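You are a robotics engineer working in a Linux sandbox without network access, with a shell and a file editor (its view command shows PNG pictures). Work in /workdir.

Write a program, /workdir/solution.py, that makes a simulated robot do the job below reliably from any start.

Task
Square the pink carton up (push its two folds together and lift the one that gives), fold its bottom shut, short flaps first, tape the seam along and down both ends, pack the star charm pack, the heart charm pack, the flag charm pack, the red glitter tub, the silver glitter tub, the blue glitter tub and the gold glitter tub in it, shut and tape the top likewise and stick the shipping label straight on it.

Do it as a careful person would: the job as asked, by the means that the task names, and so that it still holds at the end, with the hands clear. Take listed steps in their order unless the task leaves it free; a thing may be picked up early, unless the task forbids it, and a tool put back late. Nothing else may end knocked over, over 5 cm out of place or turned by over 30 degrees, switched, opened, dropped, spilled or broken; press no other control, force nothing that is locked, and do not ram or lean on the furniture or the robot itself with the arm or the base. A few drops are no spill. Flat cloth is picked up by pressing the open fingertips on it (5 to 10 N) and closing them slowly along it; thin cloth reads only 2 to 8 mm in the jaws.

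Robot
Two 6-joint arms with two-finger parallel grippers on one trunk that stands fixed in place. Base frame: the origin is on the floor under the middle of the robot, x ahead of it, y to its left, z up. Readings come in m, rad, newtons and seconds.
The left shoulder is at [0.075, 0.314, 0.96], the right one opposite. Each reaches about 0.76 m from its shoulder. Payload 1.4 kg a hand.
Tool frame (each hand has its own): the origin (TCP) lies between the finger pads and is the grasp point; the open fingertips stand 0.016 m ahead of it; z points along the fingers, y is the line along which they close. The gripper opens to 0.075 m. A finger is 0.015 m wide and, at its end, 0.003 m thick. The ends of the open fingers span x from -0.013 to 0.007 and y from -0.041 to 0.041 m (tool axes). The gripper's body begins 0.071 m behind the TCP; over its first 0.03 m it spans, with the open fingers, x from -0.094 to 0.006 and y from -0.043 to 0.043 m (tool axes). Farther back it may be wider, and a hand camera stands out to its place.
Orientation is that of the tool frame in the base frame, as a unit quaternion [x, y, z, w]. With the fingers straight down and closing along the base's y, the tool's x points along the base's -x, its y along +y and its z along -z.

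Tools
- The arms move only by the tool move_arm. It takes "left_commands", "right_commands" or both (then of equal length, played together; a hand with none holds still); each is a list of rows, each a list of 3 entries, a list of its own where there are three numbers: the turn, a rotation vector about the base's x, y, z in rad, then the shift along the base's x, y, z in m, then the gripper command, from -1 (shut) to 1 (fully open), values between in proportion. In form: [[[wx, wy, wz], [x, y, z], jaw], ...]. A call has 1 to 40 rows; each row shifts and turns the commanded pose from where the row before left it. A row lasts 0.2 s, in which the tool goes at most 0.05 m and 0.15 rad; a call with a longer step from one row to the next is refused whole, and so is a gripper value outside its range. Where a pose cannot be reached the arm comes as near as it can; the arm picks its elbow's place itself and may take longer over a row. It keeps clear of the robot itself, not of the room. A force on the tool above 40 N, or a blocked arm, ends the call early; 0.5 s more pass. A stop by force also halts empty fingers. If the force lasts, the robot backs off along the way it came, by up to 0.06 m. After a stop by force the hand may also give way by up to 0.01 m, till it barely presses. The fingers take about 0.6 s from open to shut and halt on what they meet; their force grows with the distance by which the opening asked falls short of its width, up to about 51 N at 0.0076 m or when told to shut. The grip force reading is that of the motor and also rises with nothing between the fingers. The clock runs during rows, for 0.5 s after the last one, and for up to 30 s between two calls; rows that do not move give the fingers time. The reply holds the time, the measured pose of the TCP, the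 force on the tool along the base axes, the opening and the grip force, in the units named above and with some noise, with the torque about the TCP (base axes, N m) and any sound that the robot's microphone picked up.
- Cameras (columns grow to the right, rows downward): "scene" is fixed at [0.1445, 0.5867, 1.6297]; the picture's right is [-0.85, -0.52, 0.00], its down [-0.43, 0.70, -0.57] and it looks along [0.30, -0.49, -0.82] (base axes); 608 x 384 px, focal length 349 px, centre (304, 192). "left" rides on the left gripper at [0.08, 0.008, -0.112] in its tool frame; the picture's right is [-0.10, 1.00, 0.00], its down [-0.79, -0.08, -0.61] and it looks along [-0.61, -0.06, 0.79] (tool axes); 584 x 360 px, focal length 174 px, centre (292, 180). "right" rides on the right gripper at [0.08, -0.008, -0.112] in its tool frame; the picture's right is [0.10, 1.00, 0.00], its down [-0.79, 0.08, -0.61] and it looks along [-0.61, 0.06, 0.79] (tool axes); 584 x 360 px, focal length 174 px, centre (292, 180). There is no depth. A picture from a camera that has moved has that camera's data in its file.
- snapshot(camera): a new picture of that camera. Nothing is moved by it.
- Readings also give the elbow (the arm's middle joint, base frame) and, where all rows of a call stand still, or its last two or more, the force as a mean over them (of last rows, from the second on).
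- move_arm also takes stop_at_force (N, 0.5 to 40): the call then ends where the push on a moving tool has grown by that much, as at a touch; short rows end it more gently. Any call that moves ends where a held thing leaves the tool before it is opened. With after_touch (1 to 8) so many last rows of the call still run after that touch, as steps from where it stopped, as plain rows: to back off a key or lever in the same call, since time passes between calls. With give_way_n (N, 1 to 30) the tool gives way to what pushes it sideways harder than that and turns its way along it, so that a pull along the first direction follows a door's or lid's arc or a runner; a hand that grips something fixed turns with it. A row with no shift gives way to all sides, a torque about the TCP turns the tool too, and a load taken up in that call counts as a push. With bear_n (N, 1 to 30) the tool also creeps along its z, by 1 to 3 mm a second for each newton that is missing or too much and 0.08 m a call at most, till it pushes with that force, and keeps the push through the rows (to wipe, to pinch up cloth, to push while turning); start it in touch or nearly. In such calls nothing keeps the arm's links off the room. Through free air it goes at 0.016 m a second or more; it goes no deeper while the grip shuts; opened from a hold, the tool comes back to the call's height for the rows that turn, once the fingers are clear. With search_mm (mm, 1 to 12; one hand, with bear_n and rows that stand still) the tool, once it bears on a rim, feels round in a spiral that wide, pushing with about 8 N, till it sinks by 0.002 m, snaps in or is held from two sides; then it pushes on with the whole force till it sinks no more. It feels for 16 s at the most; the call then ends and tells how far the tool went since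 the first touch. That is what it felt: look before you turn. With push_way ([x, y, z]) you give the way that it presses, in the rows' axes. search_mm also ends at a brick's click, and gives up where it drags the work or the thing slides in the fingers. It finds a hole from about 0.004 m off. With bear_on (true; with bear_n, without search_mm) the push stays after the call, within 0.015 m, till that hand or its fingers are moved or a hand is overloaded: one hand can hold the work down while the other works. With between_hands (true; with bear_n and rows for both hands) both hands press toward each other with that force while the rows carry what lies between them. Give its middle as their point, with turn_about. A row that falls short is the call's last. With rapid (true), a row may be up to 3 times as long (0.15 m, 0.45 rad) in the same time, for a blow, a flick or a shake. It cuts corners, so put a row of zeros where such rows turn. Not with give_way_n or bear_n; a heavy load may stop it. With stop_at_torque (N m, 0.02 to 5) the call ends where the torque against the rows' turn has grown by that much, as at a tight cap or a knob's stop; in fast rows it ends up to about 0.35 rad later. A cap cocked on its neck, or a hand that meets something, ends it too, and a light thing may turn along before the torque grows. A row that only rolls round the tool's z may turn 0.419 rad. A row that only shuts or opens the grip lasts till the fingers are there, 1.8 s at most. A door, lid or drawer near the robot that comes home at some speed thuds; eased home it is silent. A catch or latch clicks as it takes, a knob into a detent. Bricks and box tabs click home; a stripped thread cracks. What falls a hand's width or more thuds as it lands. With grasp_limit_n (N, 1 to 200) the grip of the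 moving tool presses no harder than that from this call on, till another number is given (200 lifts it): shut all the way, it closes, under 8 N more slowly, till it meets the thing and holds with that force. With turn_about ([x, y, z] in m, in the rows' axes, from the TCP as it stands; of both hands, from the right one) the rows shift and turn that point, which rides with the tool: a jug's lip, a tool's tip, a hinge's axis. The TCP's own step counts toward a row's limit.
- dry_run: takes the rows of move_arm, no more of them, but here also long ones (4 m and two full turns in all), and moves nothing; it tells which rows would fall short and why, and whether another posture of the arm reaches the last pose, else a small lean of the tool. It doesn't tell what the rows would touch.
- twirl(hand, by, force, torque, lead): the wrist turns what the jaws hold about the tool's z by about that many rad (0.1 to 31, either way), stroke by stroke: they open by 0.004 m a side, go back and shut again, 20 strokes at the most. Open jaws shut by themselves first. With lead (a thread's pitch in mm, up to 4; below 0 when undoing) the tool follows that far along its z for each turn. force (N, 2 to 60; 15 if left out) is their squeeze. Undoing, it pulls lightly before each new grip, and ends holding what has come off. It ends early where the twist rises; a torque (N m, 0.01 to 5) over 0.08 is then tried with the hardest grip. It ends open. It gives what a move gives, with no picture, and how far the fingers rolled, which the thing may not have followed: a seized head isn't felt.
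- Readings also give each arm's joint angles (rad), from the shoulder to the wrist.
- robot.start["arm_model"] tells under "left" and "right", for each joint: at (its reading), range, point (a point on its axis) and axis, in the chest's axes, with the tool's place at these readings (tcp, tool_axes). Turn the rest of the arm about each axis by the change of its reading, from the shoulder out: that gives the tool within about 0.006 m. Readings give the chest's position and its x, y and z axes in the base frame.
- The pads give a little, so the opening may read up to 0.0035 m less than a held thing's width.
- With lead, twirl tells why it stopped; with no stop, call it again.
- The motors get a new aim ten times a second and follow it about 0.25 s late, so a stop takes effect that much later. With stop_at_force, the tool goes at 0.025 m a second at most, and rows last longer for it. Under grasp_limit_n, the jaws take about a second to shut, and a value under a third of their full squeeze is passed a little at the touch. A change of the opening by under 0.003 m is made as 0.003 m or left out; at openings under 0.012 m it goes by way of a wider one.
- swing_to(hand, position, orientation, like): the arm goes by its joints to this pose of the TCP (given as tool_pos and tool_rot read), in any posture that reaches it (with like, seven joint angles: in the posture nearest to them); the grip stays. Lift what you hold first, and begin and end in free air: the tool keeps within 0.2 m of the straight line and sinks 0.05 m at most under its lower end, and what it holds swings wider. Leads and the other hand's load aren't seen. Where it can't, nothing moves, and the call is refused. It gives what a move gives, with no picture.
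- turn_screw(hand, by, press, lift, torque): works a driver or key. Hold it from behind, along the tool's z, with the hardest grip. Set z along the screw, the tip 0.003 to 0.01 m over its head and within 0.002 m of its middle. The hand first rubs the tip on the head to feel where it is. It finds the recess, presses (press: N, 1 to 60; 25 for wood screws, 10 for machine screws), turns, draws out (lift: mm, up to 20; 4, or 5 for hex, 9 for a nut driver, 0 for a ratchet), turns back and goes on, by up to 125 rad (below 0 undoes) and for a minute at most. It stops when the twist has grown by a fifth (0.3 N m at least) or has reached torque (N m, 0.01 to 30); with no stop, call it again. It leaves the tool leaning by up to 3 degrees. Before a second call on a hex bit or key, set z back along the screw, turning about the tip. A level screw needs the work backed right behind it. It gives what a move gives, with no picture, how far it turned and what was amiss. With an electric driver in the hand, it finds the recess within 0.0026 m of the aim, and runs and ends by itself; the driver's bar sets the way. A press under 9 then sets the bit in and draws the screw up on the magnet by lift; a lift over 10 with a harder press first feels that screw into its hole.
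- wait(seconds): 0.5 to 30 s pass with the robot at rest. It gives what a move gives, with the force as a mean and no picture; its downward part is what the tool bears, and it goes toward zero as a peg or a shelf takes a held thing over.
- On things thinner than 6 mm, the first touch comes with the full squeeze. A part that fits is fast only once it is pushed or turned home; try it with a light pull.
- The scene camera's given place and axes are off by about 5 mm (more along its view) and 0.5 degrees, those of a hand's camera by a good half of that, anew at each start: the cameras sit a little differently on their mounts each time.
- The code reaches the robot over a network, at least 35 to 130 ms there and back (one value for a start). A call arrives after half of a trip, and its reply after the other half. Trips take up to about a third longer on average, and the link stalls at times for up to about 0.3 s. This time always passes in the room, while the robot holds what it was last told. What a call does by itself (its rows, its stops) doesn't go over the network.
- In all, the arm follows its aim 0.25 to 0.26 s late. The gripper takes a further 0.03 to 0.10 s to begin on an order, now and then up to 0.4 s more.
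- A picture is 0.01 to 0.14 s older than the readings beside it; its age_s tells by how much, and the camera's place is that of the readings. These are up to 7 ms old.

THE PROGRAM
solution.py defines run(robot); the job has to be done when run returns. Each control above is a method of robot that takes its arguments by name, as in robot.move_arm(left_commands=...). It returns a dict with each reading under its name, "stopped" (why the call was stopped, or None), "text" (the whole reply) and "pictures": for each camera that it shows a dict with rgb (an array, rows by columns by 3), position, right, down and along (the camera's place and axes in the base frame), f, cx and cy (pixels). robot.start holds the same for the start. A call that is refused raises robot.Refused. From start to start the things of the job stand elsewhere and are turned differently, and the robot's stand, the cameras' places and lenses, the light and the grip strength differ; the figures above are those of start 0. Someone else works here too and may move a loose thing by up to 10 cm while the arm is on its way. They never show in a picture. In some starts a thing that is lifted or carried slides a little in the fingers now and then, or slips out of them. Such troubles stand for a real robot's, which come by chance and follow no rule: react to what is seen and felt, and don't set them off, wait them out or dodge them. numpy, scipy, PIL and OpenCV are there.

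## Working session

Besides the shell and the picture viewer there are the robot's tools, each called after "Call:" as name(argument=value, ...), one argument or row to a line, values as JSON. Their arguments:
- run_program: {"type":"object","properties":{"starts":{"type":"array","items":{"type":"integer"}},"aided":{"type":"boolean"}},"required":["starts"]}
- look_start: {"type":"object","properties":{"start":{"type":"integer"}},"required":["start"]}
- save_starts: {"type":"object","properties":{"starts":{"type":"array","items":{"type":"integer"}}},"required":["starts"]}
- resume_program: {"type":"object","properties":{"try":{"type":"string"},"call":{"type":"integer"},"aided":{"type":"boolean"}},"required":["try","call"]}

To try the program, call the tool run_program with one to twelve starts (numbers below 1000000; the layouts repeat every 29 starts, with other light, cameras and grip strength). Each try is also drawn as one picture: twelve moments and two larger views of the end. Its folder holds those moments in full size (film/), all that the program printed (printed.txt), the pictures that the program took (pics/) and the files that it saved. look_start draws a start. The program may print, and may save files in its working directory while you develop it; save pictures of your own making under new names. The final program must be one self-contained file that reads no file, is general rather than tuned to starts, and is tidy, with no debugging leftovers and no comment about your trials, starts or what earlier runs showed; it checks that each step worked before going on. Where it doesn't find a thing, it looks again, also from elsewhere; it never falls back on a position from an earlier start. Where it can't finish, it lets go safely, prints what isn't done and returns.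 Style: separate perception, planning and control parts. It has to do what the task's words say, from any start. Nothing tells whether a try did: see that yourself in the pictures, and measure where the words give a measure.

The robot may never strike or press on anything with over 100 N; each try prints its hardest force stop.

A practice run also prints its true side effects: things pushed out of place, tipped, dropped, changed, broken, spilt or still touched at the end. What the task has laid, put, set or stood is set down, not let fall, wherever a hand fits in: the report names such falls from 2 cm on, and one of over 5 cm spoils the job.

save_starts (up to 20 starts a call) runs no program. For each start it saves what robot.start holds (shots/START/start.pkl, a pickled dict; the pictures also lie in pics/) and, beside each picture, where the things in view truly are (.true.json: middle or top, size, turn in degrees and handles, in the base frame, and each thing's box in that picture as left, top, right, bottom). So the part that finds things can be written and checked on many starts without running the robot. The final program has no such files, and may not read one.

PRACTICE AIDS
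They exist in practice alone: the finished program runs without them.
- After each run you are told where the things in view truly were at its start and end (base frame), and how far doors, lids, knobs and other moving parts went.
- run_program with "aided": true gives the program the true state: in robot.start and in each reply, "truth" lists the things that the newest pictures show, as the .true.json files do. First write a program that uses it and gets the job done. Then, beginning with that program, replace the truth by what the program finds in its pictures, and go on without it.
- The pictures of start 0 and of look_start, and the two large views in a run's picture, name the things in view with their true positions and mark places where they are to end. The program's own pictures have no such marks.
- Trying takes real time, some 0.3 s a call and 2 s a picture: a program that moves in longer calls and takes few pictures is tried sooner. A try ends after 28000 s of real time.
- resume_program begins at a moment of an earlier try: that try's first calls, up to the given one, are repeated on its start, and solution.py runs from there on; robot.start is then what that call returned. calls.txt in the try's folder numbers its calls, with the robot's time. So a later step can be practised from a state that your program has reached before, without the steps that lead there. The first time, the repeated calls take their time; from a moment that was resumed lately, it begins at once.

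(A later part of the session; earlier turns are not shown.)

```bash
cd /workdir; cat solution.py; wc -l prog/*.py
```

```text
import sys; sys.path.insert(0,'/workdir')
from dev import *
def run(robot):
    d=Dev(robot,verbose=("top's",),peek=("top's",))
    stow=d.job.packer.stow
    d.run(last="fold the top's long")
   218 prog/a_geometry.py
   205 prog/b_things.py
   271 prog/c_sight.py
   188 prog/d_finders.py
    47 prog/e_routes.py
   456 prog/f_poses.py
   202 prog/g_rig.py
   107 prog/h_eyes.py
   208 prog/i_carry.py
   160 prog/j_folds.py
    79 prog/k_tape.py
    69 prog/l_turn.py
    62 prog/m_pack.py
    51 prog/z_job.py
  2323 total
```

```bash
cd /workdir; cat prog/z_job.py prog/m_pack.py prog/i_carry.py dev.py
```

```text
from m_pack import *

# ---------------------------------------------------------------------------------------------------------------------
# The job
# ---------------------------------------------------------------------------------------------------------------------


class Job:
    def __init__(self, robot):
        optics = Optics(robot.start["pictures"], {hand: read_pose(robot.start, hand) for hand in HANDS})
        self.rig = Rig(robot, optics.biases)
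        self.eyes = Eyes(self.rig, optics)
        self.porter, self.gunner, self.folder, self.turner = (skill(self.rig, self.eyes) for skill in (Porter, Gunner, Folder, Turner))
        self.taper = Taper(self.rig, self.eyes, self.gunner, self.folder)
        self.packer = Packer(self.rig, self.eyes, self.porter)
        self.gun_home = None

    def steps(self):
        return [("find the things", self.survey),
                ("lay the gun aside", self.gun_aside),
                ("make room", self.make_room),
                ("square the carton up", self.folder.square),
                ("stand it bottom up", self.folder.stand),
                ("fold the bottom's short flaps", self.folder.fold_short_flaps),
                ("start the bottom's first long flap", self.folder.start_long_flap),
                ("fold the bottom's long flaps", self.folder.fold_long_flaps),
                ("take the gun to tape the bottom", self.taper.prepare),
                ("tape the bottom", self.taper.tape),
                ("turn the carton round", self.turner.swivel),
                ("lay it on its side", self.turner.lay_down),
                ("stand it upright", self.folder.stand),
                ("open its top wide", self.packer.flare),
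                *((f"pack the {kind.name}", partial(self.packer.stow, kind)) for kind in GOODS),
                ("fold the top's short flaps", self.folder.fold_short_flaps),
                ("start the top's first long flap", self.folder.start_long_flap),
                ("fold the top's long flaps", self.folder.fold_long_flaps),
                ("take the gun to tape the top", self.taper.prepare),
                ("tape the top", self.taper.tape)]

    def survey(self):
        self.gun_home = self.eyes.survey().gun

    def keep_out(self):
        scene = self.eyes.scene
        return scene.working_room() + Folds(scene.carton).room()

    def gun_aside(self):
        self.gunner.make_room(self.keep_out())

    def make_room(self):
        self.porter.clear(self.keep_out())
from l_turn import *

# ---------------------------------------------------------------------------------------------------------------------
# Control: packing
# ---------------------------------------------------------------------------------------------------------------------


class Packer(Worker):
    """Packs the goods with the right hand, to which the left one brings those that it can't take where they stand."""

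    def __init__(self, rig, eyes, porter):
        super().__init__(rig, eyes)
        self.porter = porter

    def flare(self):
        """Bends both short flaps outward at once, which makes room for the hand."""
        rig, carton = self.rig, self.scene.carton
        starts = dict(zip(HANDS, (carton.angle("near"), carton.angle("far"))))
        ready = {hand: flaring(carton, hand, starts[hand], 0.014)[0] for hand in HANDS}
        self.go({hand: shifted(T, 0.045 * Z) for hand, T in ready.items()}, SHUT)
        expect(self.eyes.carton_stayed(*HANDS), "the carton has moved")
        rig.track(ready, speed=0.1)
        for angle in (-8, -25, -42, -54, -60):
            rig.track({hand: flaring(carton, hand, min(angle, starts[hand])) for hand in HANDS}, speed=0.08)
        rig.relax()
        back = {hand: flaring(carton, hand, -25, 0.008)[0] for hand in HANDS}
        rig.move({hand: [flaring(carton, hand, -42, 0.002)[0], T, shifted(T, 0.05 * Z)] for hand, T in back.items()}, speed=0.1)
        carton = self.eyes.carton(carton.folded(near=-27, far=-27), loose=SIDES)
        expect(max(carton.angle("near"), carton.angle("far")) < -17, "a short flap sprang back")

    def grasp(self, thing):
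        return stowing_grasp(thing, self.scene.solids("table", thing.kind))

    def bring(self, kind):
        """Has a thing set down beside the carton, if need be after clearing that place."""
        scene = self.scene
        spot, keep_out = vec(max(0.38, scene.front + 0.06), 0.085), [scene.carton.solid()]
        for crowded in (False, True):
            if self.grasp(scene.goods[kind])[1] > 0.3:
                return
            if crowded:
                self.porter.clear(keep_out + [Solid(upright(spot, 0), (-0.1, -0.1, 0), (0.08, 0.08, 0.1))])
            self.porter.shift(kind, spot, keep_out, lambda thing: self.grasp(thing)[1])

    def stow(self, kind):
        rig, scene = self.rig, self.scene
        if kind not in scene.goods:
            self.eyes.goods([kind])
        self.bring(kind)
        self.go({"left": REST["left"]})
        self.porter.take("right", kind, self.grasp)
        self.go({"right": Stowage.way(scene.carton, kind)[0]})
        scene.carton = self.eyes.glance("right") or self.eyes.carton(scene.carton, ["left"], lean=2)
        *way, down = Stowage.way(scene.carton, kind)
        for T in way:
            rig.track({"right": T}, speed=0.12)
        rig.move({"right": down}, speed=0.05, hold=1)
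        self.porter.check_hold("right", kind)
        rig.hands["right"].carry()
        scene.packed += (kind,)
        rig.move({"right": jaw_for(2 * kind.half + 0.008)}, hold=2)
        rig.move({"right": way[::-1]}, speed=0.12)
from h_eyes import *

# ---------------------------------------------------------------------------------------------------------------------
# Control: taking things up and setting them down
# ---------------------------------------------------------------------------------------------------------------------


class Worker:
    """What all the skills share: the arms, the cameras and what is known of the table."""

    def __init__(self, rig, eyes):
        self.rig, self.eyes = rig, eyes

    @property
    def scene(self):
        return self.eyes.scene

    def go(self, goals, jaw=None):
        self.rig.travel(goals, self.scene.solids(), jaw)
        self.rig.correct(*goals)

    def descend(self, hand, T):
        self.rig.track({hand: blend(T, hover(T), 0.35)}, speed=0.15)
        self.rig.track({hand: shifted(T, 0.005 * Z)}, speed=0.06)
        self.rig.move({hand: T}, speed=0.04)

    def grip(self, hand, jaw, low, high, what):
        self.rig.move({hand: jaw}, hold=3)
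        expect(low < self.rig.opening(hand) < high, f"the {hand} hand missed {what}")

    def let_go(self, hand, jaw, away):
        self.rig.hands[hand].carry()
        self.rig.relax(hand)
        self.rig.move({hand: jaw}, hold=2)
        self.rig.move({hand: away}, speed=0.15)


class Porter(Worker):
    """Carries the goods about."""

    def take(self, hand, kind, choose):
        """Lifts a thing in the grasp that choose(thing) gives; returns the thing as it stood, and the grasp."""
        for _ in range(4):
            thing = self.scene.goods[kind]
            T, value = choose(thing)
            expect(value > BRUSHING, f"the {kind.name} can't be reached")
            self.go({hand: hover(T)}, jaw_for(opening_for(thing)))
            seen = self.eyes.thing(hand, thing)
            if seen is None:
                self.eyes.goods([kind])
                continue
            self.scene.goods[kind] = seen
            if np.linalg.norm(seen.place - thing.place) < 0.015 and abs(seen.yaw - thing.yaw) < 12:
                break
        else:
            raise Trouble(f"the {kind.name} is not where it was seen")
        T = upright(seen.place, seen.yaw) @ inv(upright(thing.place, thing.yaw)) @ T
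        self.descend(hand, T)
        width = 2 * kind.half
        self.grip(hand, jaw_for(width - 0.0055), width - 0.0045, width + 0.005, f"the {kind.name}")
        self.rig.hands[hand].carry([(0, 0, 0.002, 1.3 * kind.half)], 0.3)
        del self.scene.goods[kind]
        self.rig.move({hand: blend(T, hover(T), 0.7)}, speed=0.15)
        return seen, T

    def check_hold(self, hand, kind):
        expect(self.rig.opening(hand) > 2 * kind.half - 0.0045, f"the {kind.name} has slipped out")

    def reach_for(self, kind, keep_out):
        """The hand that can take a thing, once any other goods that hinder it are out of the way."""
        scene, thing = self.scene, self.scene.goods[kind]
        for without in ([kind], GOODS):
            options = {hand: best_grasp(hand, thing, scene.solids("table", *without)) for hand in HANDS}
            hand = "left" if options["left"][1] > 0.35 else max(HANDS, key=lambda name: options[name][1])
            if options[hand][1] > (BRUSHING if without is GOODS else 0):
                break
        else:
            raise Trouble(f"the {kind.name} can't be reached")
        if without is GOODS:
            needed = swept(hand, [options[hand][0]], opening_for(thing))
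            for other in list(scene.goods.values()):
                if other.kind != kind and clearance(footprint(other), needed) < 0:
                    self.shift(other.kind, other.place, keep_out + needed)
        return hand

    def shift(self, kind, wanted, keep_out, fits=lambda thing: 1.0):
        """Sets a thing down on the table as near as can be to the place wanted, unless no place there fits."""
        scene, hand = self.scene, self.reach_for(kind, keep_out)
        thing, solids = scene.goods[kind], scene.solids("table", kind)
        places = free_places(thing, scene, wanted, keep_out)
        if best_release(hand, thing, best_grasp(hand, thing, solids)[0], places, solids, fits)[0] is None:
            return
        self.go({OTHER[hand]: REST[OTHER[hand]]})
        thing, T = self.take(hand, kind, lambda thing: best_grasp(hand, thing, scene.solids("table", kind)))
        there, release = best_release(hand, thing, T, places, solids, fits)
        there, release = (thing, T) if there is None else (there, release)
        self.go({hand: blend(release, hover(release), 0.7)})
        self.descend(hand, release)
        self.check_hold(hand, kind)
        self.let_go(hand, jaw_for(opening_for(thing)), hover(release))
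        scene.goods[kind] = there
        seen = self.eyes.thing(hand, there)
        if seen is None:
            self.eyes.goods([kind])
        else:
            scene.goods[kind] = seen

    def clear(self, keep_out):
        """Moves the goods out of the given solids."""
        scene = self.scene
        if scene.missing():
            self.eyes.goods(scene.missing())
        for _ in range(2 * len(GOODS)):
            inside = [thing for thing in scene.goods.values() if clearance(footprint(thing), keep_out) < 0]
            if not inside:
                return
            thing = max(inside, key=lambda thing: thing.place[1])
            self.shift(thing.kind, vec(min(thing.place[0], 0.5), 0.14), keep_out)
        raise Trouble("the goods stay in the way")


class Gunner(Worker):
    """Handles the tape gun with the right hand. `held` is the tool's pose in the gun's frame."""

    held = berth = first_hold = first_look = None

    def way_to(self, G):
        return max((15, 28, 0, 42), key=lambda pitch: gun_merit(G, pitch, self.scene))

    def take(self, way):
        scene, grip = self.scene, gun_grip(way)
        for _ in range(4):
            before = scene.gun
            self.go({"right": hover(before @ grip)}, jaw_for(0.06))
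            seen, fit = fit_gun([self.eyes.view("right")], before)
            if fit.agreement < 0.5:
                self.eyes.gun()
                continue
            scene.gun = seen
            if gap(seen, before)[0] < 0.015:
                break
        else:
            raise Trouble("the tape gun is not where it was seen")
        self.descend("right", seen @ grip)
        self.grip("right", SHUT, Gun.WIDTH - 0.006, Gun.WIDTH + 0.005, "the tape gun")
        self.hold(shifted(grip, (inv(seen) @ self.rig.pose("right") - grip)[:3, 3] * [1, 0, 1]))
        scene.gun, self.first_hold = None, self.held
        self.first_look = self.look()
        self.rig.move({"right": shifted(seen @ grip, 0.04 * Z)}, speed=0.1)
        return seen

    def hold(self, held, share=1.0):
        self.held = held
        self.rig.hands["right"].carry(Gun.spheres(inv(held)), share * Gun.WEIGHT, *apply(inv(held), [Gun.BALANCE, Gun.ROLLER]))

    def take_for_taping(self, keep_out):
        """Takes the gun up the other way round, after turning it on the table if it doesn't lie handily for that."""
        scene = self.scene
        if gun_merit(scene.gun, "taping", scene) < 0.3:
            berth = gun_berth(scene, self.way_to(scene.gun), True, keep_out)
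            expect(berth is not None, "there is no room to turn the tape gun")
            self.carry_to(berth)
        self.berth = self.take("taping")

    def look(self):
        """The tool's pose in the gun's frame, as the hand's own camera makes it out."""
        expect(self.rig.opening("right") > Gun.WIDTH - 0.006, "the tape gun has slipped out")
        view = self.eyes.view("right")
        T = view.pose @ inv(self.rig.hands["right"].bias.mount)
        G, fit = fit_gun([view], T @ inv(self.first_hold), held=True)
        return inv(G) @ T if fit.agreement > 0.4 else None

    def gauge(self):
        """Sees how far the gun has slid in the fingers since they shut."""
        now = self.look()
        if now is not None and self.first_look is not None:
            self.hold(self.first_hold @ inv(self.first_look) @ now)

    def put(self, G):
        T = G @ self.held
        self.go({"right": shifted(T, 0.04 * Z)})
        self.rig.track({"right": shifted(T, 0.012 * Z)}, speed=0.08)
        self.hold(self.held, 0.4)
        self.rig.move({"right": T}, speed=0.03, hold=1)
        self.hold(self.held, 0.0)
        self.rig.relax("right")
        self.rig.move({"right": T})
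        self.let_go("right", jaw_for(0.06), hover(T))
        self.held, self.scene.gun = None, G
        seen, fit = fit_gun([self.eyes.view("right")], G)
        if fit.agreement < 0.5:
            self.eyes.gun()
        else:
            self.scene.gun = seen

    def carry_to(self, G):
        self.take(self.way_to(self.scene.gun))
        self.put(G)

    def make_room(self, keep_out):
        """Lays the gun out of the way; if it can be done, so that it is ready for taping."""
        scene = self.scene
        if clearance(Gun.spheres(scene.gun), keep_out) < 0:
            way = self.way_to(scene.gun)
            berth = gun_berth(scene, way, True, keep_out)
            berth = gun_berth(scene, way, False, keep_out) if berth is None else berth
            expect(berth is not None, "there is no room for the tape gun")
            self.carry_to(berth)
"""development harness: logging, checkpoints, resume"""
import sys,os,glob,pickle,time,traceback,json
sys.path.insert(0,'/workdir/prog')
from z_job import *
import z_job,h_eyes,d_finders
np.set_printoptions(precision=3,suppress=True,linewidth=220)
I=lambda v,k=1:'('+','.join(str(int(round(x*k))) for x in v)+')'
def startno(): return int(os.getcwd().split('start')[-1].split('_')[0])
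class Proxy:
    def __init__(s,robot): s.r=robot; s.start=robot.start; s.Refused=robot.Refused; s.n=0; s.truth={}; s.fresh={}; s.note(robot.start); s.after=None
    def note(s,reply):
        for t in reply.get('truth') or []: s.truth[t['name']]=t; s.fresh[t['name']]=t
    def __getattr__(s,name):
        def call(**k):
            s.n+=1; reply=getattr(s.r,name)(**k)
            if name=='snapshot': s.note(reply)
            else:
                s.fresh={}
                ex={k:v for k,v in reply.items() if v and ('reach' in k or not k.startswith(('left','right','chest','time','text','truth','pictures','stops so far')))}
                if ex: print('      !',str(ex)[:170])
            return reply
        return call
def told(T):
    o=[]
    for k,t in T.items():
        if k=='pink carton': o.append(f"C{I(t['centre'],1e3)} y{t['yaw']:.0f} t{t['tilt']}")
        elif 'carton' in k and abs(t.get('now',0))>2.5: o.append(''.join(w[0] for w in k.split()[2:])+f"={t['now']:.0f}")
    return ' '.join(sorted(o))
def carton_error(c,T):
    f=T.get('pink carton')
    if not f: return ''
    ws=[w.mean(0) for w in c.parts()[:2]]; e=min((w-f['centre'] for w in ws),key=np.linalg.norm)
    return f"err{I(e,1e3)} {wrap(c.yaw-f['yaw'],180):.1f}"
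def show(c): return f"{I(c.place,1e3)} y{c.yaw:.0f} l{c.lean:.0f} f{I(c.flaps)}"
class Dev:
    def __init__(s,robot,verbose=(),peek=()):
        s.robot=Proxy(robot); s.verbose,s.peek=verbose,peek; s.step=''; s.done=[]; s.k=0; s.saved=[]
        state=None
        if robot.start['time']>0.5:
            for f in sorted(glob.glob(f'/workdir/runs/*_start{startno()}*/ck_*.pkl')):
                t=float(f.split('_')[-1][:-4])
                if abs(t-robot.start['time'])<0.4:
                    c=pickle.load(open(f,'rb'))
                    if all(gap(c['read'][h],read_pose(robot.start,h))[0]<0.002 for h in HANDS): state=c
            if not state: raise SystemExit('no checkpoint')
            s.robot.start=dict(robot.start,pictures=state['pictures']); s.robot.n=state['n']; s.done=state['done']; s.robot.truth=state['truth']
        s.pictures={h:{k:v for k,v in p.items() if k!='rgb'} for h,p in s.robot.start['pictures'].items()}
        s.job=job=Job(s.robot)
        if state:
            job.rig.hands=state['hands']; job.eyes.optics=state['optics']; job.eyes.scene=state['scene']
            for name,d in state['own'].items(): (job if name=='job' else getattr(job,name)).__dict__.update(d)
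        s.hook()
    def log(s,tag):
        rig=s.job.rig; t=f"[{rig.now['time']:.0f}] {tag}"
        for h in s.moved:
            t+=f" {h[0]}{I(rig.pose(h)[:3,3],1e3)} e{I(rig.lag(h),1e3)} F{I(rig.now[h+'_contact_force'])} w{rig.opening(h)*1e3:.0f}"
        g=s.robot.fresh.get('blue tape gun'); H=s.job.gunner.held
        if g and H is not None:
            G=rig.pose('right')@inv(H); t+=f" G{I(G[:3,3]-g['centre'],1e3)} R{I(apply(inv(s.job.eyes.scene.carton.frame())@G,Gun.ROLLER),1e3)}"
            import gt; Gt=gt.true_gun(g,G)[0]; t+=f" dG{I(gt.delta(G,Gt)[1])} Rt{I(apply(inv(s.job.eyes.scene.carton.frame())@Gt,Gun.ROLLER),1e3)}"
        print(t,'|',told(s.robot.fresh),flush=True)
    def hook(s):
        rig,eyes=s.job.rig,s.job.eyes; move,view=rig.move,eyes.view
        def match(names): return any(n in s.step for n in names)
        def moved(legs,**k):
            fr=sys._getframe(1); name=fr.f_code.co_name
            if name=='track': fr=fr.f_back
            tag=f'{fr.f_code.co_name}:{fr.f_lineno}'; s.moved=list(legs)
            try: move(legs,**k)
            finally:
                if name!='travel' and match(s.peek): s.robot.snapshot(camera='scene')
                if name!='travel' and match(s.verbose): s.log(tag)
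        rig.move=moved
        def viewed(camera,*a):
            v=view(camera,*a); s.k+=1
            if s.step!='find the things' or os.path.exists('/workdir/KEEP_SURVEY'):
                w=copy.copy(v); w.rgb=np.uint8(v.rgb.clip(0,255)); w.clear=np.uint8(v.clear); w.truth=dict(s.robot.fresh); w.step=s.step; w.index=s.k; v.index=s.k
                pickle.dump(w,open(f'v{s.k:03d}.pkl','wb'))
            return v
        eyes.view=viewed
        ids=lambda V:[getattr(v,'index',0) for v in V]
        def fc(views,guess,*a):
            c,fit=d_finders.fit_carton(views,guess,*a); pickle.dump((guess,a,c),open(f'fit{ids(views)[0]:03d}.pkl','wb'))
            print(f"   carton {ids(views)} {show(c)} a{fit.agreement:.2f} n{fit.count} {carton_error(c,s.robot.fresh)} | {told(s.robot.fresh)}"); return c,fit
        def ft(views,kind,*a):
            th,sc=d_finders.find_thing(views,kind,*a); t=s.robot.fresh.get(kind.name)
            print(f"   {kind.name} {ids(views)[:3]} {I(th.place,1e3)} s{sc:.2f}",t and f"err{I(th.place-t['centre'][:2],1e3)} {wrap(th.yaw-t['yaw'],90) if kind.symmetry else 0:.0f} z{t['centre'][2]} t{t.get('tilt')}"); return th,sc
        def fg(views,guess,**k):
            G,fit=d_finders.fit_gun(views,guess,**k); t=s.robot.fresh.get('blue tape gun')
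            print(f"   gun {ids(views)} {I(G[:3,3],1e3)} y{bearing(G[:,0]):.0f} d{I((inv(guess)@G)[:3,3],1e3)}{I(np.degrees(rotvec((inv(guess)@G)[:3,:3])))} a{fit.agreement:.2f} n{fit.count}",t and f"err{I(G[:3,3]-t['centre'],1e3)} {wrap(bearing(G[:,0])-t['yaw']):.1f}"); return G,fit
        def fa(views,c,side):
            a=d_finders.flap_angle(views,c,side); print(f'     {side}={a:.0f}',end=''); return a
        for m in list(sys.modules.values()):
            if getattr(m,'__file__',None) and '/prog/' in m.__file__ and os.path.basename(m.__file__)>='h':
                m.fit_carton,m.find_thing,m.fit_gun,m.flap_angle=fc,ft,fg,fa
    def checkpoint(s):
        job=s.job; job.rig.now=s.robot.wait(seconds=0.5); t=job.rig.now['time']
        plain=lambda o:{k:v for k,v in o.__dict__.items() if not isinstance(v,(Rig,Eyes,Worker)) and not callable(v)}
        own={k:plain(v) for k,v in job.__dict__.items() if isinstance(v,Worker)}; own['job']=plain(job)
        pickle.dump(dict(n=s.robot.n,done=s.done,hands=job.rig.hands,optics=job.eyes.optics,scene=job.eyes.scene,own=own,pictures=s.pictures,truth=s.robot.truth,
                         read={h:read_pose(job.rig.now,h) for h in HANDS}),open(f'ck_{len(s.done):02d}_{t:.2f}.pkl','wb'))
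        print(f'== {len(s.done)} {s.step}: t={t:.1f} call {s.robot.n}',flush=True)
    def run(s,last=None,steps=None):
        try:
            for words,step in steps or s.job.steps():
                if words in s.done: continue
                s.step=words
                s.job.persist(step) if hasattr(s.job,'persist') else step()
                s.done.append(words); s.checkpoint()
                if last and last in words: break
        except Trouble as e: print('TROUBLE',s.step,':',e,'@',[f'{f.name}:{f.lineno}' for f in traceback.extract_tb(e.__traceback__)][1:5]); s.robot.snapshot(camera='scene'); print(told(s.robot.fresh))
        except Exception: traceback.print_exc(file=sys.stdout)
        print(' '*2600+'.')
```

Call:
resume_program(
  try="052_start10",
  call=597,
  aided=true,
)

```text
start 10: the program ran to its end; ended at 992 s after 261 calls; force stops 0; side effects: none; picture: runs/053_start10/film.png
truly, at the start (base frame, m): pink carton middle [0.525, -0.135, 0.742], turned -90.0 degrees; star charm pack middle [0.608, 0.064, 0.753], turned 97.0 degrees; pink carton inside top [0.48, -0.135, 0.818], turned -90.0 degrees; heart charm pack middle [0.48, 0.141, 0.753], turned 152.0 degrees; flag charm pack middle [0.499, 0.049, 0.753], turned 60.0 degrees; red glitter tub middle [0.576, 0.169, 0.758], turned -143.0 degrees; silver glitter tub middle [0.391, 0.151, 0.758], turned -126.0 degrees; blue glitter tub middle [0.662, 0.222, 0.758], turned -32.0 degrees; gold glitter tub middle [0.388, 0.042, 0.758], turned 94.0 degrees; shipping label middle [0.673, 0.12, 0.815], turned -90.0 degrees; pink carton left bottom flap middle [0.44, -0.1, 0.748], turned to 0.0 degrees (shut 90.0, open 0.0); pink carton front bottom flap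 middle [0.436, -0.135, 0.742], turned to 0.0 degrees (shut 90.0, open 0.0); pink carton back bottom flap middle [0.436, -0.285, 0.751], turned to 0.0 degrees (shut 90.0, open 0.0); ball of twine middle [0.5, 0.35, 0.775], turned 40.0 degrees; pink carton left wall middle [0.525, -0.1, 0.748], turned to 2.0 degrees (shut 90.0, open 0.0); pink carton right bottom flap middle [0.44, -0.32, 0.744], turned to -0.0 degrees (shut 90.0, open 0.0)
truly, at the end (base frame, m): pink carton middle [0.546, -0.083, 0.793], turned -31.0 degrees; silver glitter tub middle [0.542, -0.234, 0.765], turned -146.0 degrees; shipping label middle [0.673, 0.12, 0.815], turned -90.0 degrees; pink carton back top flap middle [0.485, -0.195, 0.871], turned to 44.0 degrees (shut 90.0, open 0.0); pink carton left top flap middle [0.446, -0.111, 0.84], turned to 88.6 degrees (shut 90.0, open 0.0); pink carton front top flap middle [0.53, -0.109, 0.867], turned to 52.1 degrees (shut 90.0, open 0.0); pink carton left wall middle [0.413, -0.093, 0.792], turned to 87.9 degrees (shut 90.0, open 0.0); pink carton back wall middle [0.471, -0.218, 0.792], turned to 92.1 degrees (shut 90.0, open 0.0); pink carton right top flap middle [0.571, -0.19, 0.84], turned to 88.4 degrees (shut 90.0, open 0.0); pink carton right wall middle [0.604, -0.209, 0.792], turned to 87.9 degrees (shut 90.0, open 0.0); carton leaflet middle [0.764, -0.23, 0.887], turned -90.0 degrees; label feeder middle [0.711, 0.12, 0.777], turned -90.0 degrees; blue tape gun middle [0.429, -0.639, 0.769], turned 31.0 degrees; ball of twine middle [0.5, 0.35, 0.775], turned 40.0 degrees
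truly, parts that move: pink carton left bottom flap turns from 90 (shut) to 0 (open) degrees: 0 at the start, 0 to 89.8 on the way, 89.7 at the end; pink carton front bottom flap turns from 90 (shut) to 0 (open) degrees: 0 at the start, 0 to 90.1 on the way, 89.9 at the end; pink carton back bottom flap turns from 90 (shut) to 0 (open) degrees: 0 at the start, 0 to 90 on the way, 89.9 at the end; pink carton left wall turns from 90 (shut) to 0 (open) degrees: 2 at the start, 2 to 88.2 on the way, 87.9 at the end; pink carton right bottom flap turns from 90 (shut) to 0 (open) degrees: -0 at the start, -0 to 89.8 on the way, 89.7 at the end; pink carton left top flap turns from 90 (shut) to 0 (open) degrees: -0 at the start, -67.1 to 126.8 on the way, 88.6 at the end; pink carton right top flap turns from 90 (shut) to 0 (open) degrees: 0 at the start, -58.3 to 121.9 on the way, 88.4 at the end; pink carton back top flap turns from 90 (shut) to 0 (open) degrees: -16.4 at the start, -16.4 to 89 on the way, 44 at the end
                                                                                                                                                                                                                                                                                                                                                                                                                                                                                                                                                                                                                                                                                                                                                                                                                                                                                                                                                                                                                                                                                                                                                                                                                                                                                                                                                                                                                       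                                                                                                                                                                                                                                                                                                                                                                                                                                                                                                                                                                                                                                                                                                                                                                                                                                                                                                                                                                                                                                                                                                                                                                           .
```

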